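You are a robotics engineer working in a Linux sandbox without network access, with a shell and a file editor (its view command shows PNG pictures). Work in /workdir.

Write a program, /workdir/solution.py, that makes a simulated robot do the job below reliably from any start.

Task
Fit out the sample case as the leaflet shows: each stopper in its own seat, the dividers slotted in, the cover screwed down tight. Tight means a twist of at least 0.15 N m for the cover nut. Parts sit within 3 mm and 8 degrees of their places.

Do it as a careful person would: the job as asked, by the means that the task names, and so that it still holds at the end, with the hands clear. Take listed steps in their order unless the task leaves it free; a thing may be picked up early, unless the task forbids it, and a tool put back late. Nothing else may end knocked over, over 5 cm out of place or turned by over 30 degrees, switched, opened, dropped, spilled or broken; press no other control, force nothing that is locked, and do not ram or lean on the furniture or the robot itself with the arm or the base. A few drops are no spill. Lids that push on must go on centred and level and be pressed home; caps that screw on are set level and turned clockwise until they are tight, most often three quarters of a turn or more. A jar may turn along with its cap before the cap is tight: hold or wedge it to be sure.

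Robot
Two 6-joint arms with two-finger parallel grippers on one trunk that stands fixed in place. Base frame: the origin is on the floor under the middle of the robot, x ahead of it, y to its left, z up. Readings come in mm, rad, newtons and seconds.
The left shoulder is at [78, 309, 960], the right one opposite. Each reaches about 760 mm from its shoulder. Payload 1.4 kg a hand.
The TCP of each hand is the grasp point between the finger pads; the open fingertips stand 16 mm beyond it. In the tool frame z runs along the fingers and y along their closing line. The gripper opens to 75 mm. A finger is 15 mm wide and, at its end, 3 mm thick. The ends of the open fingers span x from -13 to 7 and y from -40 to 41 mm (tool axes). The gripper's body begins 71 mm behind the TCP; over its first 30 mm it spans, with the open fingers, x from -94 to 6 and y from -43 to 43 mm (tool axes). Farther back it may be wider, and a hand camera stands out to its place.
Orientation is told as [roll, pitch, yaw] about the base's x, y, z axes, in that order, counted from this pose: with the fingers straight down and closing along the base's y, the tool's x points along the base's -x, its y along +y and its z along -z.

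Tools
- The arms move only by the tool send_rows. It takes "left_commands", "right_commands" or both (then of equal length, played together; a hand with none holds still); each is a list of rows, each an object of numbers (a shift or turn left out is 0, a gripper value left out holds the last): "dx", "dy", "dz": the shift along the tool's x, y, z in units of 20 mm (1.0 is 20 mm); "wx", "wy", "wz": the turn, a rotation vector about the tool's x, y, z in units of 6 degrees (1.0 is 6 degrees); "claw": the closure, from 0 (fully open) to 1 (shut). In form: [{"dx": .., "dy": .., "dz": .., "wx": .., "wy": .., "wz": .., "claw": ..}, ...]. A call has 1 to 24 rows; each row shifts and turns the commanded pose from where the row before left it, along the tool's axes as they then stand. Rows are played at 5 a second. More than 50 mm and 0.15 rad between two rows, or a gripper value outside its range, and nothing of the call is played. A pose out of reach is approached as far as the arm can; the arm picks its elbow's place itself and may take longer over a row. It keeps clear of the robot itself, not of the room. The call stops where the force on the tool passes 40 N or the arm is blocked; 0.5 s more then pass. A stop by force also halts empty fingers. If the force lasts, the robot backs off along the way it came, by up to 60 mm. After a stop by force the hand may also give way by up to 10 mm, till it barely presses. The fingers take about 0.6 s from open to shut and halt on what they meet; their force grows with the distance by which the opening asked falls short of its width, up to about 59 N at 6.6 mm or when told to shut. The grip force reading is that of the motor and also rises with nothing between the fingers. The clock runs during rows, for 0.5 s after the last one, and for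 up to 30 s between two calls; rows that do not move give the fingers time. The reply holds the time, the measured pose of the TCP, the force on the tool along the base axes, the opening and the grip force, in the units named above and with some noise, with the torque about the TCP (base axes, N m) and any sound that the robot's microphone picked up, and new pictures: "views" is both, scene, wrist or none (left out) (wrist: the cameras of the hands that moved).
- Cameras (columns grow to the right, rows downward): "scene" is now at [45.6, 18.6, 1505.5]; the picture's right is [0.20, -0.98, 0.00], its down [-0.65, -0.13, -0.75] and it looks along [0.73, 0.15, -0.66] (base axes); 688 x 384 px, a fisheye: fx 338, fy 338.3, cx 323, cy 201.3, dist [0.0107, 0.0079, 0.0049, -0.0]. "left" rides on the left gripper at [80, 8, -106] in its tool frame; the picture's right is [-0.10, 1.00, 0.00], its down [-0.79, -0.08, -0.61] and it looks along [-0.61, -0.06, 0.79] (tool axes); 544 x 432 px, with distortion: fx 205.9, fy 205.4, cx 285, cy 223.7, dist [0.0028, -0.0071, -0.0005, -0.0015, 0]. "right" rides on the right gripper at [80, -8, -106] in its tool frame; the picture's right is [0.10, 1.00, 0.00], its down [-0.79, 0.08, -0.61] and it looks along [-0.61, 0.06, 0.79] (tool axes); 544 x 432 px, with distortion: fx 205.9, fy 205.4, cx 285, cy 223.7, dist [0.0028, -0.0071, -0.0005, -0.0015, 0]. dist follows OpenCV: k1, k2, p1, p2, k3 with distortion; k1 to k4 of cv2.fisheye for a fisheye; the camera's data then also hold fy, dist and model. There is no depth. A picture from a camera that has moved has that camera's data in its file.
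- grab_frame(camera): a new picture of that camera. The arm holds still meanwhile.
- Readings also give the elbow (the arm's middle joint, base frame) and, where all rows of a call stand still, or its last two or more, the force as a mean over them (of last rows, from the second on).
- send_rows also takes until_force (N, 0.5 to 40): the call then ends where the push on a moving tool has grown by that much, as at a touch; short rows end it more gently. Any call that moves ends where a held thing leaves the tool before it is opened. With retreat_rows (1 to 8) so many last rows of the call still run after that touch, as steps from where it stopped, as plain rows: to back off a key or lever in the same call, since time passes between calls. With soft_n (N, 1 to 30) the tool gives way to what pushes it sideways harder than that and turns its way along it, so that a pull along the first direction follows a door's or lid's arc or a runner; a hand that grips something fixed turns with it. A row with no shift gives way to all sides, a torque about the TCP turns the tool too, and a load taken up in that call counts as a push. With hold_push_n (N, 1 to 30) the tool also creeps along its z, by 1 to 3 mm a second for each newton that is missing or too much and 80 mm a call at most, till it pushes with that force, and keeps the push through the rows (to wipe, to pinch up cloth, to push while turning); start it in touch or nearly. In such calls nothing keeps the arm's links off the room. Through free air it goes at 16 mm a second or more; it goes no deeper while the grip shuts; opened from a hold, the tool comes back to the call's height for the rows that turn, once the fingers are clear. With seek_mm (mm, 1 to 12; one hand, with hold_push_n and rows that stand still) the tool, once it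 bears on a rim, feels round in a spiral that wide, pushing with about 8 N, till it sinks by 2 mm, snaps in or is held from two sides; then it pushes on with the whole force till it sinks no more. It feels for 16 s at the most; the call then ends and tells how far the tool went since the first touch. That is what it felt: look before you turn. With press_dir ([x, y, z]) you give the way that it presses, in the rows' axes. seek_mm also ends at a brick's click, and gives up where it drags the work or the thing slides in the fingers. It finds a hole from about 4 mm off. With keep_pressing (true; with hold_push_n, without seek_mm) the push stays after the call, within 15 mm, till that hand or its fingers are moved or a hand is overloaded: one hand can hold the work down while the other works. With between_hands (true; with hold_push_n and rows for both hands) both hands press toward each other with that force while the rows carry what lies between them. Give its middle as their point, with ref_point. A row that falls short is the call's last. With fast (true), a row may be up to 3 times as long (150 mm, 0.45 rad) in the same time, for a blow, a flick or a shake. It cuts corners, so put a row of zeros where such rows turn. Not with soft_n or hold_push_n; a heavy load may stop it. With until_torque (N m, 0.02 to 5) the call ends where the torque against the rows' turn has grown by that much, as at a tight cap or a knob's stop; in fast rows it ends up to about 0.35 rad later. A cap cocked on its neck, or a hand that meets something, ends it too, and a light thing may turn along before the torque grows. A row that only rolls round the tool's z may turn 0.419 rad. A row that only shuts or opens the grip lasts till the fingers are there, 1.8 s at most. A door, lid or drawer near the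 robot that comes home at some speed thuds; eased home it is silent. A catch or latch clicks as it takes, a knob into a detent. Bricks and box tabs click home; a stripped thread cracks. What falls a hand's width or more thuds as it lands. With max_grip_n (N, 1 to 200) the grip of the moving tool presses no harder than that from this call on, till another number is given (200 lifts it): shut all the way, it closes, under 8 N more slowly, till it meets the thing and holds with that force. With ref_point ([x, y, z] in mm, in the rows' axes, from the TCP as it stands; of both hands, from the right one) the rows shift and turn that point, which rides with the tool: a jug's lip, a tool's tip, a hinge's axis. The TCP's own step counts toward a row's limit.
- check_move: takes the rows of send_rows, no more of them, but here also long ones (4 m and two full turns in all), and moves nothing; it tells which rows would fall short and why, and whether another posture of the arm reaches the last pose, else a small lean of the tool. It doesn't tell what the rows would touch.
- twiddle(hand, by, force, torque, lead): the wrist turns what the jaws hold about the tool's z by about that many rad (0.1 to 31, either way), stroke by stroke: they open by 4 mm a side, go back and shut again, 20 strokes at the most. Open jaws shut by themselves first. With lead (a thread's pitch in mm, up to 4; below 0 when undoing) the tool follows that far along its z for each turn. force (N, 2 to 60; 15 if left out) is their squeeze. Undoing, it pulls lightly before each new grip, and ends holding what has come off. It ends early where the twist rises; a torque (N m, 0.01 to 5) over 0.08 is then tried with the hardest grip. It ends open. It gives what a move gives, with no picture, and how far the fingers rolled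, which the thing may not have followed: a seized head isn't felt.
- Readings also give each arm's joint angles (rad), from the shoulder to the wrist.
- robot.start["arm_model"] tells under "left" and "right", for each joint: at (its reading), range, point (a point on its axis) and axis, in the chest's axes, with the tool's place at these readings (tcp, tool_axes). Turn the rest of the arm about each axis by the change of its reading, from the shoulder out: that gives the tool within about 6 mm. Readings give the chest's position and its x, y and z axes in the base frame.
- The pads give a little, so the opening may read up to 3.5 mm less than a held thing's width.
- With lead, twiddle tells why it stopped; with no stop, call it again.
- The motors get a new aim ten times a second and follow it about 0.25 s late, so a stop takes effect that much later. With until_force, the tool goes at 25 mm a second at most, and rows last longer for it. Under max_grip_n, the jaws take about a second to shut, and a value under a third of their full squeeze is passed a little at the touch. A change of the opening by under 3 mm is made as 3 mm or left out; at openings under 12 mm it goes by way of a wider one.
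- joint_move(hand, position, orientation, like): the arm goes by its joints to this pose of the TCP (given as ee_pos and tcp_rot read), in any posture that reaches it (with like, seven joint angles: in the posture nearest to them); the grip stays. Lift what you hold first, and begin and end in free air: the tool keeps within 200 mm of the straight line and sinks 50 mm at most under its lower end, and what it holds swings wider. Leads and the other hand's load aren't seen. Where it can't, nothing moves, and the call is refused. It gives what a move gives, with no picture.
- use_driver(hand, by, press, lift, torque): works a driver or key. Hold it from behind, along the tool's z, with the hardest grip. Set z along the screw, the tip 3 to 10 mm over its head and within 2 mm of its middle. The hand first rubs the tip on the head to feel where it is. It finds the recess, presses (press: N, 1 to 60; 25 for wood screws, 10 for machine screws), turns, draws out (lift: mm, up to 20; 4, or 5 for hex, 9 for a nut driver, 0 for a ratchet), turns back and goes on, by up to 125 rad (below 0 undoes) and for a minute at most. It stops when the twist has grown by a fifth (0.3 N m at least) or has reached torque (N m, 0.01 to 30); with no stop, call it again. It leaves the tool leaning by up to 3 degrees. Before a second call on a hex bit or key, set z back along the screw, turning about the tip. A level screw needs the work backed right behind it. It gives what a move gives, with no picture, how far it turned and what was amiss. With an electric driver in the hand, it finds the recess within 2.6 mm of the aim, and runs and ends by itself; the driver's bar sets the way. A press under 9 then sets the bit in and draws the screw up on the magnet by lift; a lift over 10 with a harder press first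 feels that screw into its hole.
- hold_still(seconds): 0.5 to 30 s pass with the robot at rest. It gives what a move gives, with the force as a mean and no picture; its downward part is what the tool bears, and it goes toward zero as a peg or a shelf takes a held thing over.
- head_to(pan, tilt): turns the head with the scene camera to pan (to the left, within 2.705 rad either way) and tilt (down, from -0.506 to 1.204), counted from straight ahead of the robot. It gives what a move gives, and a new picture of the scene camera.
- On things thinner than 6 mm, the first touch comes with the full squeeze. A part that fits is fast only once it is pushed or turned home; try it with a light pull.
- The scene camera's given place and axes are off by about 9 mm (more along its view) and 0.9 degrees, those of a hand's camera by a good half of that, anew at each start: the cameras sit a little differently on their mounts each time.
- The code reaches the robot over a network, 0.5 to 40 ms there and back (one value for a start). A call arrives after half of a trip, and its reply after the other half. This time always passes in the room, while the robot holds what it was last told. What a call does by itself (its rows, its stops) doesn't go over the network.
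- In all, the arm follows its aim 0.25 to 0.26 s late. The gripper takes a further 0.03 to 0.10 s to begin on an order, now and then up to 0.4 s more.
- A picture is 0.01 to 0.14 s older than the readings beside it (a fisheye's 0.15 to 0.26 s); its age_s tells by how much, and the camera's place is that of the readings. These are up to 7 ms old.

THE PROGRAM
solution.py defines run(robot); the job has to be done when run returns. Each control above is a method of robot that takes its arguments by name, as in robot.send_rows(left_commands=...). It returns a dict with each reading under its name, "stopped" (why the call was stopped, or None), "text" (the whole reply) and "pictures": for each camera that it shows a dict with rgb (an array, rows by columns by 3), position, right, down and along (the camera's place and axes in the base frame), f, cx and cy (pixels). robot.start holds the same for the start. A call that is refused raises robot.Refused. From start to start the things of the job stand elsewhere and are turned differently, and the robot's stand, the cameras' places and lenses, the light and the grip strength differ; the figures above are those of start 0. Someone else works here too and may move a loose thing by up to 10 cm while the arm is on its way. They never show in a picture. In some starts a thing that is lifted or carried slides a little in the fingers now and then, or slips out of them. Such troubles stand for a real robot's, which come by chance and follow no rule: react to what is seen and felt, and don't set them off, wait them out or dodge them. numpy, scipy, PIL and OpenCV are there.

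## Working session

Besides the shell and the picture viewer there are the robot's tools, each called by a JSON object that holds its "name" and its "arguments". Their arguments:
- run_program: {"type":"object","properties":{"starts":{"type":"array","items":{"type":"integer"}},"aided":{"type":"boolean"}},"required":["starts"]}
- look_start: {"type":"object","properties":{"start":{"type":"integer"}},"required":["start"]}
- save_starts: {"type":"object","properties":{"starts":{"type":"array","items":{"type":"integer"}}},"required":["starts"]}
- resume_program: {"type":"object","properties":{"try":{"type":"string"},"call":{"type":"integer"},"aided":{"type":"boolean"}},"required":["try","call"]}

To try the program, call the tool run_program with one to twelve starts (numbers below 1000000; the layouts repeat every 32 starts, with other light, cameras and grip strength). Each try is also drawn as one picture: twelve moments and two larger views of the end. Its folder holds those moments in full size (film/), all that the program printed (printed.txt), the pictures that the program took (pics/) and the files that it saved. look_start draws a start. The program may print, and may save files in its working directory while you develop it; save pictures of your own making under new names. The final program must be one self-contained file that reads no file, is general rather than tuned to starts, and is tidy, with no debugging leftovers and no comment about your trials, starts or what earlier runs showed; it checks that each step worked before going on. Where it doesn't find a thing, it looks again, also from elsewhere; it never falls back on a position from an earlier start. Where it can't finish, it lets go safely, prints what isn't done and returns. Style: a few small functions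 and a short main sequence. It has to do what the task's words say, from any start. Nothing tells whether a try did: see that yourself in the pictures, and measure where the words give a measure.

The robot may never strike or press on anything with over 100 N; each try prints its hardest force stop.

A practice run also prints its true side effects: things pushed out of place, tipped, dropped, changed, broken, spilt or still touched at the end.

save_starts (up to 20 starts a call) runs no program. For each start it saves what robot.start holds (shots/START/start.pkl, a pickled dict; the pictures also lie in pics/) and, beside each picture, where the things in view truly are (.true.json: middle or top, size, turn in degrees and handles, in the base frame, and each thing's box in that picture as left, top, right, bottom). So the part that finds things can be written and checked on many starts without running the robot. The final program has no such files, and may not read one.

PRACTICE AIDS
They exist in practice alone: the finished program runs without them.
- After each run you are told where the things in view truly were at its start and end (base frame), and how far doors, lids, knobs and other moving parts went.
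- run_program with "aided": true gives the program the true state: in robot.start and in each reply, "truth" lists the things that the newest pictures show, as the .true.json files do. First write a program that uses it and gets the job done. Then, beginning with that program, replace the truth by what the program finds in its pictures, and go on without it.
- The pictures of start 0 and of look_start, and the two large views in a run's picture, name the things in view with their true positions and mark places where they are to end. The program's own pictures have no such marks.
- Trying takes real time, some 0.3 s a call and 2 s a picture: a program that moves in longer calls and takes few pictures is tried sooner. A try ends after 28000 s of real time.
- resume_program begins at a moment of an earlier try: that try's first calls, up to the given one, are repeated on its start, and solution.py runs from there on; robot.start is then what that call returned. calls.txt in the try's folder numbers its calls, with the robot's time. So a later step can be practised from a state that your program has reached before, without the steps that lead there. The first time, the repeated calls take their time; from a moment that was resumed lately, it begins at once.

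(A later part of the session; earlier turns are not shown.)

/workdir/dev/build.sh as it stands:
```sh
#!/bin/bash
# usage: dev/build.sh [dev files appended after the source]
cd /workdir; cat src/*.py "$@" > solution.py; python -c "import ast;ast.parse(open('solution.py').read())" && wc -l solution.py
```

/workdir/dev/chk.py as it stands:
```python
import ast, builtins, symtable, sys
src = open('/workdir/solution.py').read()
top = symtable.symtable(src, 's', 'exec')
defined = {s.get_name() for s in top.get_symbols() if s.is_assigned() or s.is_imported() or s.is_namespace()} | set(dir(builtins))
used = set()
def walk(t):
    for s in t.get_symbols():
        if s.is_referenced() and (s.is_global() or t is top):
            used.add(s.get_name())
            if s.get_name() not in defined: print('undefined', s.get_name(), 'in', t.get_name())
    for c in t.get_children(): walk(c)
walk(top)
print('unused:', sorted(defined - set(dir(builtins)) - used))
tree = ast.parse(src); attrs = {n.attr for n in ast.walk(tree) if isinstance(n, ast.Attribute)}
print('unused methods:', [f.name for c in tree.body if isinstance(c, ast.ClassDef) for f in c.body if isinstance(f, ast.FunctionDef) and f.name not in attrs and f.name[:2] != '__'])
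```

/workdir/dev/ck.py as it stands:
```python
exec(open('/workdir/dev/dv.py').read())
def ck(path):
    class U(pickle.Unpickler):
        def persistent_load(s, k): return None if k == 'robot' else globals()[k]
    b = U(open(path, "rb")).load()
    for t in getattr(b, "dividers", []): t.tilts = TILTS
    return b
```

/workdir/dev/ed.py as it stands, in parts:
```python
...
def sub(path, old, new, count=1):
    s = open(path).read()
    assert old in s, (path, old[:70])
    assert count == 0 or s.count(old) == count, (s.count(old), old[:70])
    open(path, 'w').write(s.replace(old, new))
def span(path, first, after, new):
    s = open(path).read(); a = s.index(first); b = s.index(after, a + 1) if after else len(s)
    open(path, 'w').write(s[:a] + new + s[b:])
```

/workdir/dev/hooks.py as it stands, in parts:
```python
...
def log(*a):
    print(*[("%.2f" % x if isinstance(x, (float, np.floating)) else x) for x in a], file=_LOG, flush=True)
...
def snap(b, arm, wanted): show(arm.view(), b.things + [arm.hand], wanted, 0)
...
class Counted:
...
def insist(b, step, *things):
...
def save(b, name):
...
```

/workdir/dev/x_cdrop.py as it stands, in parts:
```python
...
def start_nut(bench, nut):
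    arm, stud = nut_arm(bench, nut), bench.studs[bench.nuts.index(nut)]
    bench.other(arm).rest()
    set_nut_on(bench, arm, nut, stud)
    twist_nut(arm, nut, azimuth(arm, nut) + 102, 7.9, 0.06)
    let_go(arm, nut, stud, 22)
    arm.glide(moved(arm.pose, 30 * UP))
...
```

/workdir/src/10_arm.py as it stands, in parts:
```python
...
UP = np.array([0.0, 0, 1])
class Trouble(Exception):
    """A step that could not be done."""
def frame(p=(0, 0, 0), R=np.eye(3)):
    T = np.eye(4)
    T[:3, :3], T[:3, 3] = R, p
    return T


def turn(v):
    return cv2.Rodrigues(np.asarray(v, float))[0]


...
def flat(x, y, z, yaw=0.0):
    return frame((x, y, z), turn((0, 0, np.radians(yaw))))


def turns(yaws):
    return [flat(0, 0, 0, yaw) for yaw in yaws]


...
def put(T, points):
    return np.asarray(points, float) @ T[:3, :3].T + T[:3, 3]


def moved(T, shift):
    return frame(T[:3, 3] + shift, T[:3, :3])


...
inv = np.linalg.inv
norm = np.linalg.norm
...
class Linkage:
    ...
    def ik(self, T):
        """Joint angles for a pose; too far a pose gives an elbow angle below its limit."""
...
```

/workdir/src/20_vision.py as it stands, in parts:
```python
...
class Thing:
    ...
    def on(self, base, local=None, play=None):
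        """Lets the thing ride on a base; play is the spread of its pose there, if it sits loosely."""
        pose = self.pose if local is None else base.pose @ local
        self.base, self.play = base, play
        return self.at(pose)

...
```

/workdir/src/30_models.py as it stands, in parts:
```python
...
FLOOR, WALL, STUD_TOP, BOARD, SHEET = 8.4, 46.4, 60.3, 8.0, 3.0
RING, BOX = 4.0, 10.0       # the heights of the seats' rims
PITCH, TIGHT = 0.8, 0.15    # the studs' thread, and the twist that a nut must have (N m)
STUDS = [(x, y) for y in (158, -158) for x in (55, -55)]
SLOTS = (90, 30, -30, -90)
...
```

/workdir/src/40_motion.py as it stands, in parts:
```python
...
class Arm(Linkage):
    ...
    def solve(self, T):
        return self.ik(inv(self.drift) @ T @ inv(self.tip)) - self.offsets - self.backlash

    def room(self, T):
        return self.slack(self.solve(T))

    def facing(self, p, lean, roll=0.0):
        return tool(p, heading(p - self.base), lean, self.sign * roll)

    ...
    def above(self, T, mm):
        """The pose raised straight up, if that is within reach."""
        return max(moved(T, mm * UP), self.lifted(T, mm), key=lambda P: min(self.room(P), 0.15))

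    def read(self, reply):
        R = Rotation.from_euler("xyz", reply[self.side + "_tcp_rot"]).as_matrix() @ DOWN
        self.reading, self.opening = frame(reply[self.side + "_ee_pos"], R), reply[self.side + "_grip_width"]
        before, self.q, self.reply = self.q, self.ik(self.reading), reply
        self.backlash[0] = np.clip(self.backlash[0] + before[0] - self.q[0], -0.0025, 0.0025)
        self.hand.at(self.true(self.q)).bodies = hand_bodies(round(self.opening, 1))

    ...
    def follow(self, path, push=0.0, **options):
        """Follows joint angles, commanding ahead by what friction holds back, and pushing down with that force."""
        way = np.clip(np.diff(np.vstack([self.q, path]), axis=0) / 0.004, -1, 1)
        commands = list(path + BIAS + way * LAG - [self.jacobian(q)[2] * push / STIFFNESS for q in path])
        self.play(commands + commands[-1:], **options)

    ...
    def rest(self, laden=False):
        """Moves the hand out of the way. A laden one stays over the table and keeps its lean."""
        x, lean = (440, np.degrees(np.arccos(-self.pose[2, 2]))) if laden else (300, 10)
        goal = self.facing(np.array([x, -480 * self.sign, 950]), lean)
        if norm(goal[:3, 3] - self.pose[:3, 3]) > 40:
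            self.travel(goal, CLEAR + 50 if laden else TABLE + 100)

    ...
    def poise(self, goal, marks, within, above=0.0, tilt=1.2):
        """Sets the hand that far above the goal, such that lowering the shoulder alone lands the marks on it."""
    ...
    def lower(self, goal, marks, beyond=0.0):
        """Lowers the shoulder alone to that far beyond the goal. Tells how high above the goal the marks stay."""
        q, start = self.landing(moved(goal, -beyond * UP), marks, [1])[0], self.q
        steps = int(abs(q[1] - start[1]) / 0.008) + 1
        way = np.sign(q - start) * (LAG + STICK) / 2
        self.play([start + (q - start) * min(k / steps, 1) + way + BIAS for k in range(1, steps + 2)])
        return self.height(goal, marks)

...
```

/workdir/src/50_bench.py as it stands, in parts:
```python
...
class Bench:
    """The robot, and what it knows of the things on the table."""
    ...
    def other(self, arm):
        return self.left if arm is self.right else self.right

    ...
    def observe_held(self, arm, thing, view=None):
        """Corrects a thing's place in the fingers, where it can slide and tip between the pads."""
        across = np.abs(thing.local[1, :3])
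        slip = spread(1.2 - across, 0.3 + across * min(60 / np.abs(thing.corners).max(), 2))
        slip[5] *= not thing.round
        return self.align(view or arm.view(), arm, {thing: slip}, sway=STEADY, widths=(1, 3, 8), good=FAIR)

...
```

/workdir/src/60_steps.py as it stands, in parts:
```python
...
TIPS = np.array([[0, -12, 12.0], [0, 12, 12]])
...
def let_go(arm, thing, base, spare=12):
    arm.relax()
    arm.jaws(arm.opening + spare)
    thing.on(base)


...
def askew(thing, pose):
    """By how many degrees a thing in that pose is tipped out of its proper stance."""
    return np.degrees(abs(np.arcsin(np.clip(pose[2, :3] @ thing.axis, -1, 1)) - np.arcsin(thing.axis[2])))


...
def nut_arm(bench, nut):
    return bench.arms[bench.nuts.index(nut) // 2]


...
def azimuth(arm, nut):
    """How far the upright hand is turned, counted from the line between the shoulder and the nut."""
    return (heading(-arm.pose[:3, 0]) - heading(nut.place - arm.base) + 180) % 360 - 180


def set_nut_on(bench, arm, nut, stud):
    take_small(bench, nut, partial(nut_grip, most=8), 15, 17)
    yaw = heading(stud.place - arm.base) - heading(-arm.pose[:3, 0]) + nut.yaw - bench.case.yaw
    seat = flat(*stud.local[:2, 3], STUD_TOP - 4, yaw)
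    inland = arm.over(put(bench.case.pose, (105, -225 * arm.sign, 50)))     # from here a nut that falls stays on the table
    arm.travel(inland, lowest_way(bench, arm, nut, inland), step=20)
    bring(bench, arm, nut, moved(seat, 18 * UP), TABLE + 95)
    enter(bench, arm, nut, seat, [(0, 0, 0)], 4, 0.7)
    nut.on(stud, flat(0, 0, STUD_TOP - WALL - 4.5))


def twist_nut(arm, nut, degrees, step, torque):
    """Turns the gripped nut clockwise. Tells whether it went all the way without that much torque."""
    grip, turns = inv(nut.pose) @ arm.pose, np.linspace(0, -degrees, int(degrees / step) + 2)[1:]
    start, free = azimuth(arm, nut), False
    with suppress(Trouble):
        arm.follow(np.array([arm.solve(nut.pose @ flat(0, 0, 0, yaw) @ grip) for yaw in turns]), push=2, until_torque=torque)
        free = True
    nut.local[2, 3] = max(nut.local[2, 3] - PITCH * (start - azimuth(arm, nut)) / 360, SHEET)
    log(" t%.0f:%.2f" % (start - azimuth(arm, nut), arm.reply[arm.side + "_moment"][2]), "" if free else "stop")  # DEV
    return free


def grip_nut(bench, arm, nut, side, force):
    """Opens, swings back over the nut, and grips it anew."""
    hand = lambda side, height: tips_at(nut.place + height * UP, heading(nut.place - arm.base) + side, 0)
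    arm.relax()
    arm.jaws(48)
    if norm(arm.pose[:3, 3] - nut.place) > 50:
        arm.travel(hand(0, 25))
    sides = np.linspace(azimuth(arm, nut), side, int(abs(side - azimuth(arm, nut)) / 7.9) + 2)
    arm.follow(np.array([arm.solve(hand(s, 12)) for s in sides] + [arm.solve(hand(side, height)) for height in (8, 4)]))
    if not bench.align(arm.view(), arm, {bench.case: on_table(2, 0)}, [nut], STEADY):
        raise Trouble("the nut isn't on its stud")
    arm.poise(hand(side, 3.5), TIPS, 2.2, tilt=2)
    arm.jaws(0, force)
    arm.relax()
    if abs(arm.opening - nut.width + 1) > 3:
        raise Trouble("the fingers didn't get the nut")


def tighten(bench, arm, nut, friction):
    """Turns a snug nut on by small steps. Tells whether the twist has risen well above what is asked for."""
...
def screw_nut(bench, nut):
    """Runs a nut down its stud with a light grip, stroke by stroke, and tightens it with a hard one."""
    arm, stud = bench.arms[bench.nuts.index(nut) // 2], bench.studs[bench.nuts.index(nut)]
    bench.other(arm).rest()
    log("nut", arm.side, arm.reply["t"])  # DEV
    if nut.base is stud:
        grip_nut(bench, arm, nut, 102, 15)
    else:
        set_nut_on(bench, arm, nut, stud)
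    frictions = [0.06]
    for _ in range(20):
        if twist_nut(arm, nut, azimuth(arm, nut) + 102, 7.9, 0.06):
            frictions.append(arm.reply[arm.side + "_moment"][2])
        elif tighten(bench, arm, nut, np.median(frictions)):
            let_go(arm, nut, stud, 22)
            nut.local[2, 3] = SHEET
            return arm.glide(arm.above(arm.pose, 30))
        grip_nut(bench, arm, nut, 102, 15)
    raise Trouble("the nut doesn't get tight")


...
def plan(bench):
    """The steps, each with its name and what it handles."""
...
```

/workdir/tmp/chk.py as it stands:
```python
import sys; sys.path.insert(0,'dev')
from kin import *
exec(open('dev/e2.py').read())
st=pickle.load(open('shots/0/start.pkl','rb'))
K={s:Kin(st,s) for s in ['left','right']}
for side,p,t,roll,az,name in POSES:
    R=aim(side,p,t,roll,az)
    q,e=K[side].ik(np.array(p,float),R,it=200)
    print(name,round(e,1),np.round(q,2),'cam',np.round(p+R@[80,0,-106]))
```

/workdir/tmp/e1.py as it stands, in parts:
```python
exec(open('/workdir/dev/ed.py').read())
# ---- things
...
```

```bash
cd /workdir && cp -r src tmp/src_g && cat > tmp/e.py <<'E'
exec(open('/workdir/dev/ed.py').read())
sub(S,'''    enter(bench, arm, nut, seat, [(0, 0, 0)], 4, 0.7)
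    nut.on(stud, flat(0, 0, STUD_TOP - WALL - 4.5))
''','''    enter(bench, arm, nut, seat, [(0, 0, 0)], 4, 0.7)
    if not bench.observe_held(arm, nut) or askew(nut, nut.pose) > 12:
        log(" cocked", nut.match, askew(nut, nut.pose))  # DEV
        raise Trouble("the nut sits cocked on its stud")
    log(" level", nut.match, askew(nut, nut.pose), put(inv(stud.pose), nut.place))  # DEV
    nut.on(stud, flat(0, 0, THREAD))
''')
span(S,'def twist_nut','def grip_nut','''def twist_nut(arm, nut, degrees, step, torque):
    """Turns the gripped nut clockwise. Tells whether it went all the way without that much torque."""
    grip, start = inv(nut.pose) @ arm.pose, azimuth(arm, nut)
    path = [arm.solve(nut.pose @ T @ grip) for T in turns(np.linspace(0, -degrees, int(degrees / step) + 2)[1:])]
    try:
        arm.follow(np.array(path), push=2, until_torque=torque)
        return True
    except Trouble as why:
        if "torque" not in str(why):
            raise
        return False
    finally:
        nut.local[2, 3] = max(nut.local[2, 3] - PITCH * (start - azimuth(arm, nut)) / 360, SHEET)
        log(" t%.0f:%.2f" % (start - azimuth(arm, nut), arm.reply[arm.side + "_moment"][2]))  # DEV


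''')
sub(S,'''        raise Trouble("the nut isn't on its stud")
''','''        if nut.local[2, 3] > THREAD - PITCH:        # the thread may not have caught it
            nut.on(None)
        raise Trouble("the nut isn't level on its stud")
''')
sub(S,'''    arm, stud = bench.arms[bench.nuts.index(nut) // 2], bench.studs[bench.nuts.index(nut)]
''','''    arm, stud = nut_arm(bench, nut), bench.studs[bench.nuts.index(nut)]
    if nut.astray and norm((nut.centre - stud.place)[:2]) < 3 and abs(nut.pose[2, 2]) > 0.98:      # found again, level on its stud
        nut.on(stud, flat(0, 0, THREAD)).astray = False
''')
sub(S,'''        elif tighten(bench, arm, nut, np.median(frictions)):
            let_go(arm, nut, stud, 22)
''','''        elif tighten(bench, arm, nut, np.median(frictions)):
            if nut.local[2, 3] > THREAD - 3 * PITCH:
                raise Trouble("the nut jams high on its stud")
            let_go(arm, nut, stud, 22)
''')
sub(M,'''PITCH, TIGHT = 0.8, 0.15    # the studs' thread, and the twist that a nut must have (N m)
''','''THREAD, PITCH = 9.4, 0.8    # how far above the rim a stud's thread takes a nut, and its pitch
TIGHT = 0.15                # the twist that a nut must have (N m)
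''')
E
python tmp/e.py; sed -n 1,14p src/30_models.py; cat > dev/x_cock.py <<'E'

def few_strokes(bench, nut):
    arm, stud = nut_arm(bench, nut), bench.studs[bench.nuts.index(nut)]
    log(" pose", put(inv(stud.pose), nut.place), askew(nut, nut.pose), nut.astray)
    if nut.astray and norm((nut.centre - stud.place)[:2]) < 3 and abs(nut.pose[2, 2]) > 0.98:
        nut.on(stud, flat(0, 0, THREAD)).astray = False
    bench.other(arm).rest()
    if nut.base is stud: grip_nut(bench, arm, nut, 102, 15)
    else: set_nut_on(bench, arm, nut, stud)
    twist_nut(arm, nut, azimuth(arm, nut) + 102, 7.9, 0.06)
    grip_nut(bench, arm, nut, 102, 15)
    let_go(arm, nut, stud, 22)
    arm.glide(arm.above(arm.pose, 30))
_enter = enter; SPOIL = [None]
def enter(bench, arm, thing, seat, *a, **k):
    _enter(bench, arm, thing, seat, *a, **k)
    if SPOIL[0] and thing in bench.nuts:
        how, SPOIL[0] = SPOIL[0], None
        at = arm.pose; x, y = at[:3, 0], at[:3, 1]; p = thing.place
        arm.glide(moved(at, 12 * UP), step=4)
        if how[0] == 'off':
            arm.poise(moved(at, how[1] * x + 4 * UP), TIPS, 0.6, 6)
            log(" spoil", arm.lower(moved(at, how[1] * x + 4 * UP), TIPS, 6))
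            arm.glide(moved(at, -2 * UP), step=5); log(" spoil", put(inv(at), arm.pose[:3, 3]))
        else:
            goal = frame(p + 3 * UP, turn(y * np.radians(how[1]))) @ frame(-p) @ at
            arm.glide(moved(goal, 10 * UP), step=8); arm.poise(goal, put(thing.local, [(0, 0, 0)]), 0.5, 6)
            log(" spoil", arm.lower(goal, put(thing.local, [(0, 0, 0)]), 4))
            stud = bench.studs[bench.nuts.index(thing)]
            let_go(arm, thing, stud, 22); thing.local = flat(0, 0, THREAD); snap(bench, arm, [thing])
            arm.glide(moved(at, 20 * UP), step=8)
            raise Trouble("planted")
def push_log(bench):
    arm = bench.left; g = arm.glide
    def glide(*goals, **k):
        g(*goals, **k); log("  tips", put(arm.pose, (0, 0, 16)), "goal", put(goals[-1], (0, 0, 16)), arm.reply["left_contact_force"], arm.reply["t"])
    arm.glide = glide
def main(robot):
    robot = Counted(robot); b = Bench(robot); CAP[0] = 2000
    for name, step, *things in plan(b)[:6]: insist(b, step, *things)
    insist(b, put_cover, b.cover); save(b, "cover")
    s = 1 if b.case.home[1, 3] > 2 else -1
    for nut, how in zip(b.nuts, [('off', 2.5 * s), ('tilt', 28 * s), ('tilt', -28 * s), ('off', -2.5 * s)]):
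        log("STUD", b.studs[b.nuts.index(nut)].place, how)
        SPOIL[0] = how; insist(b, few_strokes, nut)
    save(b, "nuts")
    push_log(b); insist(b, return_case)
    log("END", robot.t, "real", int(time.time() - _T0))
E
grep -n "^STUDS\|STUDS =" src/*.py; python dev/chk.py; dev/build.sh dev/hooks.py dev/x_cock.py
```

```text
# ---------------------------------------------------------------- what the things are like (mm)
# A thing's origin is the middle of its foot. The case's x is its short axis; a divider's x is its normal.
# A stopper or a nut is round about its axis, and its last body is the one to be gripped.

FLOOR, WALL, STUD_TOP, BOARD, SHEET = 8.4, 46.4, 60.3, 8.0, 3.0
RING, BOX = 4.0, 10.0       # the heights of the seats' rims
THREAD, PITCH = 9.4, 0.8    # how far above the rim a stud's thread takes a nut, and its pitch
TIGHT = 0.15                # the twist that a nut must have (N m)
STUDS = [(x, y) for y in (158, -158) for x in (55, -55)]
SLOTS = (90, 30, -30, -90)
RACK_PLACES = (-54, -18, 18, 54)
TILTS = (np.pi / 2, 0, -0.7, 0.7)       # a loose divider lies, stands or leans
src/30_models.py:11:STUDS = [(x, y) for y in (158, -158) for x in (55, -55)]
unused: ['extra', 'load', 'os', 'renew', 'snap', 'spy', 'truth', 'tt']
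unused methods: []
2247 solution.py
```

```bash
cd /workdir && sed -i "s/\[('off', 2.5 \* s), ('tilt', 28 \* s), ('tilt', -28 \* s), ('off', -2.5 \* s)\]/[('tilt', 28 * s), ('off', 2.5 * s), ('tilt', -28 * s), ('off', -2.5 * s)]/" dev/x_cock.py && dev/build.sh dev/hooks.py dev/x_cock.py
```

```text
2247 solution.py
```

{"name": "run_program", "arguments": {"starts": [30,32,33,57], "aided": true}}

```text
start 30: the program ran to its end; ended at 746 s after 553 calls; force stops 0; side effects: none; picture: runs/054_start30/film.png
truly, at the start (base frame, mm): sample case middle [582.0, 1.0, 770.0], turned -95.0 degrees; long wine cork middle [458.0, -391.0, 760.0], turned -84.0 degrees; natural wine cork middle [441.0, -239.0, 760.0], turned -84.0 degrees; fat sparkling cork middle [464.0, -442.0, 763.0], turned -84.0 degrees; dark granule cork middle [447.0, -290.0, 759.0], turned -84.0 degrees; short wine cork middle [452.0, -341.0, 759.0], turned -84.0 degrees; plastic-top stopper middle [524.0, -332.0, 764.0], turned -84.0 degrees; wood-top stopper middle [535.0, -434.0, 765.0], turned -84.0 degrees; jar bung middle [512.0, -231.0, 760.0], turned -84.0 degrees; metal-top stopper middle [518.0, -282.0, 764.0], turned -84.0 degrees; tapered flask cork middle [530.0, -383.0, 764.0], turned -84.0 degrees; long divider middle [709.0, 10.0, 766.0], turned -90.0 degrees; short divider middle [626.0, -283.0, 766.0], turned -75.0 degrees; short divider middle [661.0, -274.0, 766.0], turned -75.0 degrees; short divider middle [695.0, -265.0, 766.0], turned -75.0 degrees; short divider middle [730.0, -255.0, 766.0], turned -75.0 degrees
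truly, at the end (base frame, mm): sample case middle [563.0, 0.0, 770.0], turned -96.0 degrees; long wine cork middle [458.0, -391.0, 760.0], turned -84.0 degrees; natural wine cork middle [441.0, -239.0, 760.0], turned -84.0 degrees; fat sparkling cork middle [464.0, -442.0, 763.0], turned -84.0 degrees; dark granule cork middle [447.0, -290.0, 759.0], turned -84.0 degrees; short wine cork middle [452.0, -341.0, 759.0], turned -84.0 degrees; plastic-top stopper middle [524.0, -332.0, 764.0], turned -84.0 degrees; wood-top stopper middle [535.0, -434.0, 765.0], turned -84.0 degrees; jar bung middle [512.0, -231.0, 760.0], turned -84.0 degrees; metal-top stopper middle [518.0, -282.0, 764.0], turned -84.0 degrees; tapered flask cork middle [530.0, -383.0, 764.0], turned -84.0 degrees; long divider middle [709.0, 10.0, 766.0], turned -90.0 degrees; short divider middle [626.0, -283.0, 766.0], turned -75.0 degrees; short divider middle [661.0, -274.0, 766.0], turned -75.0 degrees; short divider middle [695.0, -265.0, 766.0], turned -75.0 degrees; short divider middle [730.0, -255.0, 766.0], turned -75.0 degrees
Trouble: the cover nut isn't where it was.
Trouble: the left arm can't reach [493. 167. 827.].
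Trouble: planted.
Trouble: the nut isn't level on its stud.

start 32: the program ran to its end; ended at 761 s after 573 calls; force stops 0; side effects: none; picture: runs/054_start32/film.png
truly, at the start (base frame, mm): sample case middle [582.0, 12.0, 770.0], turned -90.0 degrees; long wine cork middle [457.0, -399.0, 760.0], turned -95.0 degrees; natural wine cork middle [470.0, -246.0, 760.0], turned -95.0 degrees; fat sparkling cork middle [452.0, -450.0, 763.0], turned -95.0 degrees; dark granule cork middle [465.0, -297.0, 759.0], turned -95.0 degrees; short wine cork middle [461.0, -348.0, 759.0], turned -95.0 degrees; plastic-top stopper middle [533.0, -354.0, 764.0], turned -95.0 degrees; wood-top stopper middle [524.0, -456.0, 765.0], turned -95.0 degrees; jar bung middle [542.0, -253.0, 760.0], turned -95.0 degrees; metal-top stopper middle [537.0, -303.0, 764.0], turned -95.0 degrees; tapered flask cork middle [528.0, -405.0, 764.0], turned -95.0 degrees; long divider middle [705.0, -27.0, 766.0], turned -88.0 degrees; short divider middle [642.0, -307.0, 766.0], turned -118.0 degrees; short divider middle [673.0, -324.0, 766.0], turned -118.0 degrees; short divider middle [705.0, -341.0, 766.0], turned -118.0 degrees; short divider middle [737.0, -358.0, 766.0], turned -118.0 degrees
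truly, at the end (base frame, mm): sample case middle [562.0, 5.0, 770.0], turned -92.0 degrees; long wine cork middle [457.0, -399.0, 760.0], turned -95.0 degrees; natural wine cork middle [470.0, -246.0, 760.0], turned -95.0 degrees; fat sparkling cork middle [452.0, -450.0, 763.0], turned -95.0 degrees; dark granule cork middle [465.0, -297.0, 759.0], turned -95.0 degrees; short wine cork middle [461.0, -348.0, 759.0], turned -95.0 degrees; plastic-top stopper middle [533.0, -354.0, 764.0], turned -95.0 degrees; wood-top stopper middle [524.0, -456.0, 765.0], turned -95.0 degrees; jar bung middle [542.0, -253.0, 760.0], turned -95.0 degrees; metal-top stopper middle [537.0, -303.0, 764.0], turned -95.0 degrees; tapered flask cork middle [528.0, -405.0, 764.0], turned -95.0 degrees; long divider middle [705.0, -27.0, 766.0], turned -88.0 degrees; short divider middle [642.0, -307.0, 766.0], turned -118.0 degrees; short divider middle [673.0, -324.0, 766.0], turned -118.0 degrees; short divider middle [705.0, -341.0, 766.0], turned -118.0 degrees; short divider middle [737.0, -358.0, 766.0], turned -118.0 degrees
Trouble: the left arm can't reach [498. 159. 826.].
Trouble: planted.
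Trouble: the nut isn't level on its stud.

start 33: the program ran to its end; ended at 1002 s after 785 calls; force stops 0; side effects: none; picture: runs/054_start33/film.png
truly, at the start (base frame, mm): sample case middle [584.0, -11.0, 770.0], turned -97.0 degrees; long wine cork middle [466.0, -424.0, 760.0], turned -80.0 degrees; natural wine cork middle [440.0, -273.0, 760.0], turned -80.0 degrees; fat sparkling cork middle [475.0, -474.0, 763.0], turned -80.0 degrees; dark granule cork middle [448.0, -324.0, 759.0], turned -80.0 degrees; short wine cork middle [457.0, -374.0, 759.0], turned -80.0 degrees; plastic-top stopper middle [528.0, -361.0, 764.0], turned -80.0 degrees; wood-top stopper middle [546.0, -462.0, 765.0], turned -80.0 degrees; jar bung middle [510.0, -261.0, 760.0], turned -80.0 degrees; metal-top stopper middle [519.0, -311.0, 764.0], turned -80.0 degrees; tapered flask cork middle [537.0, -412.0, 764.0], turned -80.0 degrees; long divider middle [739.0, 5.0, 766.0], turned -88.0 degrees; short divider middle [653.0, -319.0, 766.0], turned -66.0 degrees; short divider middle [686.0, -305.0, 766.0], turned -66.0 degrees; short divider middle [719.0, -290.0, 766.0], turned -66.0 degrees; short divider middle [751.0, -275.0, 766.0], turned -66.0 degrees
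truly, at the end (base frame, mm): sample case middle [458.0, -14.0, 770.0], turned -88.0 degrees; long wine cork middle [466.0, -424.0, 760.0], turned -80.0 degrees; fat sparkling cork middle [475.0, -474.0, 763.0], turned -80.0 degrees; wood-top stopper middle [546.0, -462.0, 765.0], turned -80.0 degrees; long divider middle [739.0, 5.0, 766.0], turned -88.0 degrees; short divider middle [686.0, -305.0, 766.0], turned -66.0 degrees; short divider middle [719.0, -290.0, 766.0], turned -66.0 degrees; short divider middle [751.0, -275.0, 766.0], turned -66.0 degrees; case cover middle [459.0, -15.0, 799.0], turned -88.0 degrees; cover nut middle [508.0, 145.0, 801.0], turned 76.0 degrees; cover nut middle [398.0, 142.0, 802.0], turned 41.0 degrees; cover nut middle [518.0, -170.0, 802.0], turned 108.0 degrees; cover nut middle [408.0, -174.0, 802.0], turned 179.0 degrees; divider holder middle [739.0, 5.0, 750.0], turned -88.0 degrees; leaflet middle [932.0, -38.0, 873.0], turned -97.0 degrees; divider holder middle [702.0, -297.0, 750.0], turned -66.0 degrees
Trouble: planted.
Trouble: the fingers didn't get the nut.
Trouble: the nut isn't level on its stud.
Trouble: the right arm can't reach [ 497. -159.  825.].
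Trouble: the right arm can't reach [ 440. -480.  950.].
Trouble: the right arm can't reach [ 440. -480.  950.].
Trouble: the right arm can't reach [ 440. -480.  950.].
Trouble: the right arm can't reach [ 440. -480.  950.].
Trouble: the right arm can't reach [ 440. -480.  950.].
Trouble: the right arm can't reach [ 440. -480.  950.].
Trouble: the right arm can't reach [ 440. -480.  950.].
Trouble: the case isn't where it was.
Trouble: the case isn't where it was.
Trouble: the case isn't where it was.
Trouble: the case isn't where it was.
Trouble: the right arm can't reach [668.  -1. 827.].
Trouble: the right arm can't reach [668.  -1. 827.].
Trouble: the right arm can't reach [668.  -1. 827.].
Trouble: the right arm can't reach [668.  -1. 827.].

start 57: the program ran to its end; ended at 1772 s after 1518 calls; force stops 0; side effects: none; picture: runs/054_start57/film.png
truly, at the start (base frame, mm): sample case middle [594.0, -5.0, 770.0], turned -84.0 degrees; long wine cork middle [446.0, -413.0, 760.0], turned -98.0 degrees; natural wine cork middle [466.0, -262.0, 760.0], turned -98.0 degrees; fat sparkling cork middle [439.0, -464.0, 763.0], turned -98.0 degrees; dark granule cork middle [460.0, -312.0, 759.0], turned -98.0 degrees; short wine cork middle [453.0, -363.0, 759.0], turned -98.0 degrees; plastic-top stopper middle [524.0, -372.0, 764.0], turned -98.0 degrees; wood-top stopper middle [511.0, -473.0, 765.0], turned -98.0 degrees; jar bung middle [538.0, -271.0, 760.0], turned -98.0 degrees; metal-top stopper middle [531.0, -322.0, 764.0], turned -98.0 degrees; tapered flask cork middle [517.0, -423.0, 764.0], turned -98.0 degrees; long divider middle [748.0, 0.0, 766.0], turned -94.0 degrees; short divider middle [657.0, -272.0, 766.0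], turned -80.0 degrees; short divider middle [693.0, -266.0, 766.0], turned -80.0 degrees; short divider middle [728.0, -260.0, 766.0], turned -80.0 degrees; short divider middle [764.0, -254.0, 766.0], turned -80.0 degrees
truly, at the end (base frame, mm): sample case middle [594.0, -5.0, 770.0], turned -84.0 degrees; long wine cork middle [446.0, -413.0, 760.0], turned -98.0 degrees; natural wine cork middle [466.0, -262.0, 760.0], turned -98.0 degrees; fat sparkling cork middle [439.0, -464.0, 763.0], turned -98.0 degrees; dark granule cork middle [460.0, -312.0, 759.0], turned -98.0 degrees; short wine cork middle [453.0, -363.0, 759.0], turned -98.0 degrees; plastic-top stopper middle [524.0, -372.0, 764.0], turned -98.0 degrees; wood-top stopper middle [511.0, -473.0, 765.0], turned -98.0 degrees; jar bung middle [538.0, -271.0, 760.0], turned -98.0 degrees; metal-top stopper middle [531.0, -322.0, 764.0], turned -98.0 degrees; tapered flask cork middle [517.0, -423.0, 764.0], turned -98.0 degrees; long divider middle [748.0, 0.0, 766.0], turned -94.0 degrees; short divider middle [657.0, -273.0, 766.0], turned -80.0 degrees; short divider middle [692.0, -266.0, 766.0], turned -80.0 degrees; short divider middle [726.0, -260.0, 767.0], turned -80.0 degrees; short divider middle [763.0, -254.0, 766.0], turned -80.0 degrees
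ch [440. 480. 950.].
Trouble: the left arm can't reach [440. 480. 950.].
Trouble: the left arm can't reach [440. 480. 950.].
Trouble: the left arm can't reach [440. 480. 950.].
Trouble: the left arm can't reach [440. 480. 950.].
Trouble: the left arm can't reach [440. 480. 950.].
Trouble: the left arm can't reach [440. 480. 950.].
Trouble: the left arm can't reach [604. 329. 799.].
Trouble: the left arm can't reach [440. 480. 950.].
Trouble: the left arm can't reach [440. 480. 950.].
Trouble: the left arm can't reach [440. 480. 950.].
Trouble: the left arm can't reach [440. 480. 950.].
Trouble: the left arm can't reach [440. 480. 950.].
Trouble: the left arm can't reach [440. 480. 950.].
Trouble: the left arm can't reach [440. 480. 950.].
Trouble: the left arm can't reach [647. 159. 832.].
Trouble: the left arm was stopped: stopped in row 9 (left hand): the held thing left the tool; the commanded pose is now the measured one.
The cover nut has fallen out of the fingers.
Trouble: the left arm can't reach [ 399.   95. 1033.].
The cover nut has fallen out of the fingers.
Trouble: the left arm can't reach [645. 159. 834.].
Trouble: the left arm can't reach [647. 159. 835.].
Trouble: the left arm can't reach [646. 159. 833.].
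Trouble: the left arm can't reach [646. 159. 834.].
Trouble: the left arm can't reach [647. 159. 833.].
Trouble: the cover nut isn't where it was.
Trouble: the left arm can't reach [440. 480. 950.].
Trouble: the left arm can't reach [440. 480. 950.].
Trouble: the left arm can't reach [440. 480. 950.].
Trouble: the left arm can't reach [440. 480. 950.].
Trouble: the left arm can't reach [440. 480. 950.].
Trouble: the left arm can't reach [440. 480. 950.].
Trouble: the left arm can't reach [440. 480. 950.].
Trouble: the right arm can't reach [ 678. -156.  832.].
Trouble: the right arm can't reach [ 679. -156.  833.].
Trouble: the right arm can't reach [ 679. -156.  833.].
Trouble: the right arm can't reach [ 679. -156.  834.].
Trouble: the right arm can't reach [ 679. -155.  835.].
Trouble: the right arm can't reach [ 678. -156.  835.].
Trouble: the right arm can't reach [ 678. -156.  833.].
Trouble: the right arm can't reach [ 679. -156.  835.].
Trouble: the right arm can't reach [ 571. -167.  833.].
Trouble: the fingers don't get down to the cover nut.
Trouble: the left arm was stopped: stopped in row 7 (left hand): the held thing left the tool; the commanded pose is now the measured one.
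The cover nut has fallen out of the fingers.
CRASH
```

```bash
cd /workdir && grep -v "  m \|nudge\|poise\| fit \|trouble \|SAVED\|spot" runs/054_start57/log.txt | head -75 | cut -c1-150; echo ======; awk '/SAVED cover/{n=1} n' runs/054_start33/log.txt | grep -v "  m \|nudge\|poise\| fit \|trouble \|SAVED\|spot" | head -90 | cut -c1-150
```

```text
STEP survey 1.50 call 2 real 1
  adjust [0.88 1.44 0.78 0.86 0.56 1.03] 0.97 [604.93 -11.28 740.  ] 5.27
left eyes 8 [0.2  0.25 0.25 0.1  0.09 0.04]
  adjust [0.83 1.17 1.04 0.82 0.58 0.89] 0.91 [608.97  -4.   740.  ] 5.90
right eyes 8 [0.09 0.1  0.14 0.03 0.04 0.03]
STEP park_nut cover nut 105.70 call 65 real 99
 bare 60.00 [454. 468. 740.]
 gripped 24.60 [ 0.42 -0.53  1.11]
 down [-0.02  0.   -1.  ] 1.05 46.00
STEP park_nut cover nut 134.00 call 85 real 131
 bare 54.36 [446. 544. 740.]
 gripped 24.20 [-0.64 -0.7  -0.24]
 down [-0.   -0.02 -1.  ] 0.95 46.00
 WHY stopped in row 10 (left hand): the arm was blocked; the commanded pose is now the measured one 0.03
TROUBLE the left arm was stopped: stopped in row 10 (left hand): the arm was blocked; the commanded pose is now the measured one 159.60
TROUBLE the left arm can't reach [440. 480. 950.] 163.30
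TROUBLE the left arm can't reach [440. 480. 950.] 167.10
TROUBLE the left arm can't reach [440. 480. 950.] 170.80
TROUBLE the left arm can't reach [440. 480. 950.] 174.40
TROUBLE the left arm can't reach [440. 480. 950.] 178.00
TROUBLE the left arm can't reach [440. 480. 950.] 181.50
TROUBLE the left arm can't reach [440. 480. 950.] 185.10
STEP park_nut cover nut 185.10 call 156 real 205
TROUBLE the left arm can't reach [440. 480. 950.] 185.90
TROUBLE the left arm can't reach [440. 480. 950.] 189.40
TROUBLE the left arm can't reach [440. 480. 950.] 193.00
TROUBLE the left arm can't reach [440. 480. 950.] 196.60
TROUBLE the left arm can't reach [440. 480. 950.] 200.10
TROUBLE the left arm can't reach [440. 480. 950.] 203.70
TROUBLE the left arm can't reach [440. 480. 950.] 207.20
TROUBLE the left arm can't reach [440. 480. 950.] 210.80
STEP park_nut cover nut 210.80 call 209 real 252
TROUBLE the left arm can't reach [440. 480. 950.] 211.60
TROUBLE the left arm can't reach [440. 480. 950.] 215.10
TROUBLE the left arm can't reach [440. 480. 950.] 218.70
TROUBLE the left arm can't reach [440. 480. 950.] 222.20
TROUBLE the left arm can't reach [440. 480. 950.] 225.80
TROUBLE the left arm can't reach [440. 480. 950.] 229.40
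TROUBLE the left arm can't reach [440. 480. 950.] 232.90
TROUBLE the left arm can't reach [440. 480. 950.] 236.50
STEP draw_case 236.50 call 262 real 297
TROUBLE the left arm can't reach [440. 480. 950.] 237.30
TROUBLE the left arm can't reach [440. 480. 950.] 240.80
TROUBLE the left arm can't reach [440. 480. 950.] 244.40
TROUBLE the left arm can't reach [440. 480. 950.] 248.00
TROUBLE the left arm can't reach [440. 480. 950.] 251.50
TROUBLE the left arm can't reach [440. 480. 950.] 255.10
TROUBLE the left arm can't reach [440. 480. 950.] 258.60
TROUBLE the left arm can't reach [440. 480. 950.] 262.20
STEP put_cover cover 262.20 call 315 real 343
cover [ 0.    0.17 -0.98] 262.20
TROUBLE the left arm can't reach [604. 329. 799.] 263.90
TROUBLE the left arm can't reach [440. 480. 950.] 267.40
TROUBLE the left arm can't reach [440. 480. 950.] 271.00
TROUBLE the left arm can't reach [440. 480. 950.] 274.60
TROUBLE the left arm can't reach [440. 480. 950.] 278.10
TROUBLE the left arm can't reach [440. 480. 950.] 281.70
TROUBLE the left arm can't reach [440. 480. 950.] 285.20
TROUBLE the left arm can't reach [440. 480. 950.] 288.80
STUD [647.45 158.81 786.4 ] ('tilt', -28)
STEP few_strokes cover nut 288.80 call 369 real 378
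 pose [-161.44  327.64  -46.4 ] 0.00 False
 gripped 24.20 [0.1  0.04 1.46]
TROUBLE the left arm can't reach [647. 159. 832.] 308.10
 bare 60.00 [438.  74. 740.]
 down [-0.02  0.   -1.  ] 0.60 115.00
  HEARD 320.30 heard: thud
  HEARD 320.30 stopped in row 9 (left hand): the held thing left the tool; the commanded pose is now the measured one
 WHY stopped in row 9 (left hand): the held thing left the tool; the commanded pose is now the measured one -0.03
TROUBLE the left arm was stopped: stopped in row 9 (left hand): the held thing left the tool; the commanded pose is now the measured one 321.00
 bare 60.00 [438.  74. 740.]
 down [-0.02 -0.   -1.  ] 179.00 115.00
TROUBLE the left arm can't reach [ 399.   95. 1033.] 328.10
  again case [608.99  -3.91 740.  ] 5.89
  hints [  0.16 547.9  366.29] [  0.09 533.16  -4.21] [  0.07 528.95  33.68] [  0.   537.37 -50.52]
======
STUD [486.81 152.37 786.4 ] ('tilt', -28)
STEP few_strokes cover nut 366.40 call 272 real 468
 pose [  5.33 311.24 -46.4 ] 0.00 False
 gripped 24.40 [ 0.48 -0.32  1.23]
 entered -4.04
 seated [ 0.26 -0.87  0.79]
 spoil -2.27
TROUBLE planted 416.40
  again case [434.86  -4.41 740.  ] 0.41
  again cover nut [488.74 153.98 795.8 ] 0.41
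 pose [-0.   0.   9.4] 0.00 False
 t203:0.07
STUD [375.35 152.9  786.4 ] ('off', -2.5)
STEP few_strokes cover nut 466.30 call 345 real 588
 pose [ 44.79 320.12 -46.4 ] 0.00 False
 gripped 24.10 [ 0.72 -0.44  1.18]
 entered -4.67
 seated [ 0.22 -0.39 -0.4 ]
 spoil -0.83
 spoil [-2.72 -0.02 -4.  ]
 level 0.84 1.30 [ 2.75 -1.65 13.75]
 t101:0.05
TROUBLE the fingers didn't get the nut 530.20
  again case [433.53  -3.99 740.  ] 0.81
  again cover nut [376.31 153.22 795.57] 0.81
 pose [ 0.   -0.    9.17] 0.00 False
TROUBLE the nut isn't level on its stud 548.10
  again case [433.47  -4.01 740.  ] 0.78
  hints [  0.33 385.8  147.36] [ -0.1  518.43 172.62] [  -0.26  427.9  -553.65] [  -0.32  408.96 -501.02]
  gain 0.21 0.92 [365.64 135.69 790.66] [-0.03 -0.    1.  ]
  again cover nut [365.64 135.69 789.61] 0.00
 pose [ -8.72 -16.73   3.21] 1.99 True
 gripped 24.10 [-0.06 -0.7   0.88]
 entered -6.05
 seated [-0.67 -0.09 -1.95]
 level 0.92 0.67 [ 0.   -0.68  8.41]
 t101:0.05
STUD [ 487.67 -162.29  786.4 ] ('tilt', 28)
STEP few_strokes cover nut 619.50 call 468 real 793
 pose [ -68.23 -379.97  -46.4 ] 0.00 False
 gripped 24.60 [ 0.79 -0.8   1.07]
 entered -3.42
 seated [-0.76 -0.08 -0.99]
TROUBLE the right arm can't reach [ 497. -159.  825.] 654.10
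TROUBLE the right arm can't reach [ 440. -480.  950.] 657.90
TROUBLE the right arm can't reach [ 440. -480.  950.] 661.50
TROUBLE the right arm can't reach [ 440. -480.  950.] 665.20
TROUBLE the right arm can't reach [ 440. -480.  950.] 668.80
TROUBLE the right arm can't reach [ 440. -480.  950.] 672.40
TROUBLE the right arm can't reach [ 440. -480.  950.] 676.00
TROUBLE the right arm can't reach [ 440. -480.  950.] 679.60
STUD [ 378.81 -163.03  786.4 ] ('off', 2.5)
STEP few_strokes cover nut 679.60 call 550 real 884
 pose [  24.26 -324.11  -46.4 ] 0.00 False
 gripped 24.40 [-0.71 -0.51 -0.8 ]
 entered -2.65
 seated [ 0.31 -1.63  1.46]
 spoil -4.02
 spoil [0.38 0.31 0.01]
 level 0.71 2.58 [ 1.41 -0.65 10.2 ]
 t101:0.03
STEP return_case 734.70 call 593 real 969
  tips [322.68  -2.21 808.19] goal [325.72  -5.23 812.75] [0.0, 0.4, 1.4] 747.90
  tips [322.65  -2.94 794.93] goal [327.87  -7.53 762.75] [-0.2, -0.2, 0.7] 748.70
  tips [449.53   2.85 796.58] goal [470.22   9.54 762.75] [-5.5, 0.5, 3.9] 753.30
case [457.86  -5.36 740.  ] 1.77 left [ 0.5   0.   -0.87]
  tips [569.01  10.11 796.82] goal [572.1    9.54 762.75] [-4.9, 3.6, -0.1] 758.30
TROUBLE the case isn't where it was 758.30
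no save Can't get local object 'push_log.<locals>.glide'
  tips [301.29 481.95 933.06] goal [302.22 481.67 934.24] [-2.0, -1.6, -0.2] 767.50
 bare 54.36 [ 426. -546.  740.]
 down [-0.02  0.   -1.  ] 1.25 38.00
  tips [670.88 -15.54 845.14] goal [668.96 -17.08 841.67] [-4.7, 2.8, 0.0] 790.70
  tips [669.93  18.18 827.97] goal [667.91  16.39 821.51] [0.6, 0.2, 0.4] 795.40
  tips [696.96  40.71 849.19] goal [694.23  37.09 841.67] [1.1, -0.1, 1.0] 800.00
  again case [673.23  13.91 740.  ] 2.87
  tips [653.5   16.08 816.13] goal [648.76  12.68 813.89] [-5.5, 4.0, -0.2] 807.80
TROUBLE the case isn't where it was 807.80
no save Can't get local object 'push_log.<locals>.glide'
  tips [302.37 480.51 932.3 ] goal [302.22 481.67 934.24] [-0.9, -1.7, -1.1] 818.10
  again case [632.24 -27.01 740.  ] 14.57
TROUBLE the case isn't where it was 841.50
no save Can't get local object 'push_log.<locals>.glide'
  tips [654.37 -28.6  845.84] goal [652.84 -30.09 841.36] [-4.8, 2.9, 0.2] 858.00
  tips [651.91   6.69 822.78] goal [652.1    3.7  821.73] [-0.1, -0.3, 1.1] 862.70
  tips [682.19  26.25 848.05] goal [679.59  23.36 841.36] [0.0, -0.5, 0.6] 867.40
  again case [658.38   0.56 740.  ] 7.39
  tips [302.12 481.96 934.62] goal [302.22 481.67 934.24] [-1.1, -0.3, -0.8] 876.10
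TROUBLE the case isn't where it was 882.10
no save Can't get local object 'push_log.<locals>.glide'
```

```bash
cd /workdir && grep -n -m1 -A4 "TROUBLE" runs/054_start57/log.txt | cut -c1-100; grep -n -B22 -A12 "TROUBLE" runs/053_start37/log.txt | grep -v "  m \|nudge" | cut -c1-120; grep -n "def make_cover" -A8 src/30_models.py; cat > tmp/q.py <<'E'
exec(open('/workdir/dev/ck.py').read())
import glob
for f in [sorted(glob.glob('runs/%s/tr*.ck'%r))[0][5:-3] for r in ('054_start57','053_start37')]:
    b=ck('runs/'+f+'.ck'); a=b.left
    print(f,'tcp',a.pose[:3,3],'z',a.pose[:3,2],'q',a.q,'cmd',a.ik(a.aim),'F',a.reply['left_contact_force'],a.reply['left_moment'], 'elbow',a.reply['left_elbow'], [n.place for n in b.nuts])
for x,l in ((300,10),(440,0),(440,4),(440,8),(440,12),(440,20),(440,50)): print(x,l,a.room(a.facing(np.array([x,480,950.]),l)))
E
python tmp/q.py
```

```text
183:TROUBLE the left arm was stopped: stopped in row 10 (left hand): the arm was blocked; the comman
184-  [059] trouble scene
185-  [060] trouble left 24.20
186-  [061] trouble right 40.00
187-SAVED tr061 call 107 t 159.60
2252- t203:0.06 
2254-  [575] fit cover nut 0.61 n=37
2256-  [576] fit cover nut 0.67 n=38
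2257-   poise 5.95 0.92 h 1.3
2259-   poise 0.50 1.67 h -0.4
2260- WHY stopped in row 6 (left hand): the torque grew by the amount asked; the commanded pose is now the measured one 
2261- t33:0.00 stop
2263-  [577] fit cover nut 0.92 n=39
2264-   poise 4.50 0.84 h 0.6
2266-   poise 1.46 1.61 h 1.7
2267- t11:0.26 
2268- t1:0.30 
2269- t1:0.27 
2270- t1:0.32 
2271-STEP screw_nut cover nut 1921.60 call 1408 real 2917
2272-nut left 1921.60
2273- WHY stopped in row 16 (left hand): the arm was blocked; the commanded pose is now the measured one -0.01
2274:TROUBLE the left arm was stopped: stopped in row 16 (left hand): the arm was blocked; the commanded pose is now the
2275-  [578] trouble scene
2276-  [579] trouble left 42.80
2277-  [580] trouble right 75.00
2278-SAVED tr580 call 1415 t 1928.20
2279-  spot case [0.35 0.3  0.29]
2281-  [581] fit case 0.82 n=151
2282-  again case [431.08   0.63 740.  ] -0.35
2283-  hints [ -0.04 444.75 536.81] [ -0.22 512.11 170.52] [ -0.31 356.33  23.16] [  -0.58  413.17 -515.76]
2285-  [582] fit cover nut 0.88 n=67
106:def make_cover(colour="glass"):
107-    return Thing("cover", [block((-8, 8), (-30, 30), (SHEET, 25.1), "wood", 3),
108-                           block((-78, 78), (-166.2, 166.2), (0, SHEET), colour, trust=0.5)],
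109-                 width=16, half=166.2, tilts=(0, -0.3, 0.3), seat=flat(0, 0, WALL, 180))
110-
111-
112-def make_nut():
113-    hole = drum(6.6, 6.6, (-0.02, 11.02), "slot", trust=0.5, bevel=0.01, sides=12)
114-    return Thing("cover nut", [hole, drum(14, 14, (0, 4), "brass", trust=0), drum(25.3, 25.3, (2.8, 11), "brass", bevel=0.7)],
054_start57/tr061 tcp [454.23 531.79 783.57] z [ 0.01 -0.   -1.  ] q [-0.59  1.03  1.07  1.08  1.56  0.71] cmd [-0.59  1.03  1.07  1.08  1.56  0.71] F [0.7, -0.7, -0.2] [0.0, 0.02, -0.01] elbow [265.0, 437.0, 1095.0] [array([453.21, 468.13, 740.  ]), array([454.32, 531.05, 764.33]), array([475.55,  10.6 , 740.  ]), array([463.44, -66.38, 740.  ])]
053_start37/tr580 tcp [462.1  519.2  840.55] z [ 0.05  0.04 -1.  ] q [-0.61  0.87  1.14  1.16  1.59  0.95] cmd [-0.61  0.87  1.16  1.12  1.59  0.95] F [2.1, 0.1, 0.7] [0.03, 0.06, 0.02] elbow [240.9, 426.9, 1130.9] [array([483.07, 157.06, 789.4 ]), array([445.73, 534.89, 740.  ]), array([ 414.25, -508.89,  740.  ]), array([ 491.21, -521.  ,  740.  ])]
300 10 0.3574940233414756
440 0 -0.15729198238063846
440 4 -0.013000239423531568
440 8 0.1142792999509823
440 12 0.23315702482533052
440 20 0.45833480095111967
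440 50 0.8957757093191914
```

```bash
cd /workdir && python - <<'E'
import cv2,numpy as np
ims=[cv2.imread('runs/%s.jpg'%p) for p in ('054_start57/f059','054_start57/f060','053_start37/f578','053_start37/f579')]
ims=[cv2.resize(i,(int(i.shape[1]*432/i.shape[0]),432)) for i in ims]
cv2.imwrite('tmp/a.png',np.vstack([np.hstack(ims[:2]),np.hstack(ims[2:])]))
E
grep -l "arm was blocked" runs/0[345]*/log.txt | tr '\n' ' '; grep -h -B1 "TROUBLE.*arm was blocked" runs/0[345]*/log.txt | grep -v WHY | cut -c1-100
```

```text
runs/053_start37/log.txt runs/054_start57/log.txt TROUBLE the left arm was stopped: stopped in row 16 (left hand): the arm was blocked; the commanded 
--
TROUBLE the left arm was stopped: stopped in row 10 (left hand): the arm was blocked; the commanded 
```

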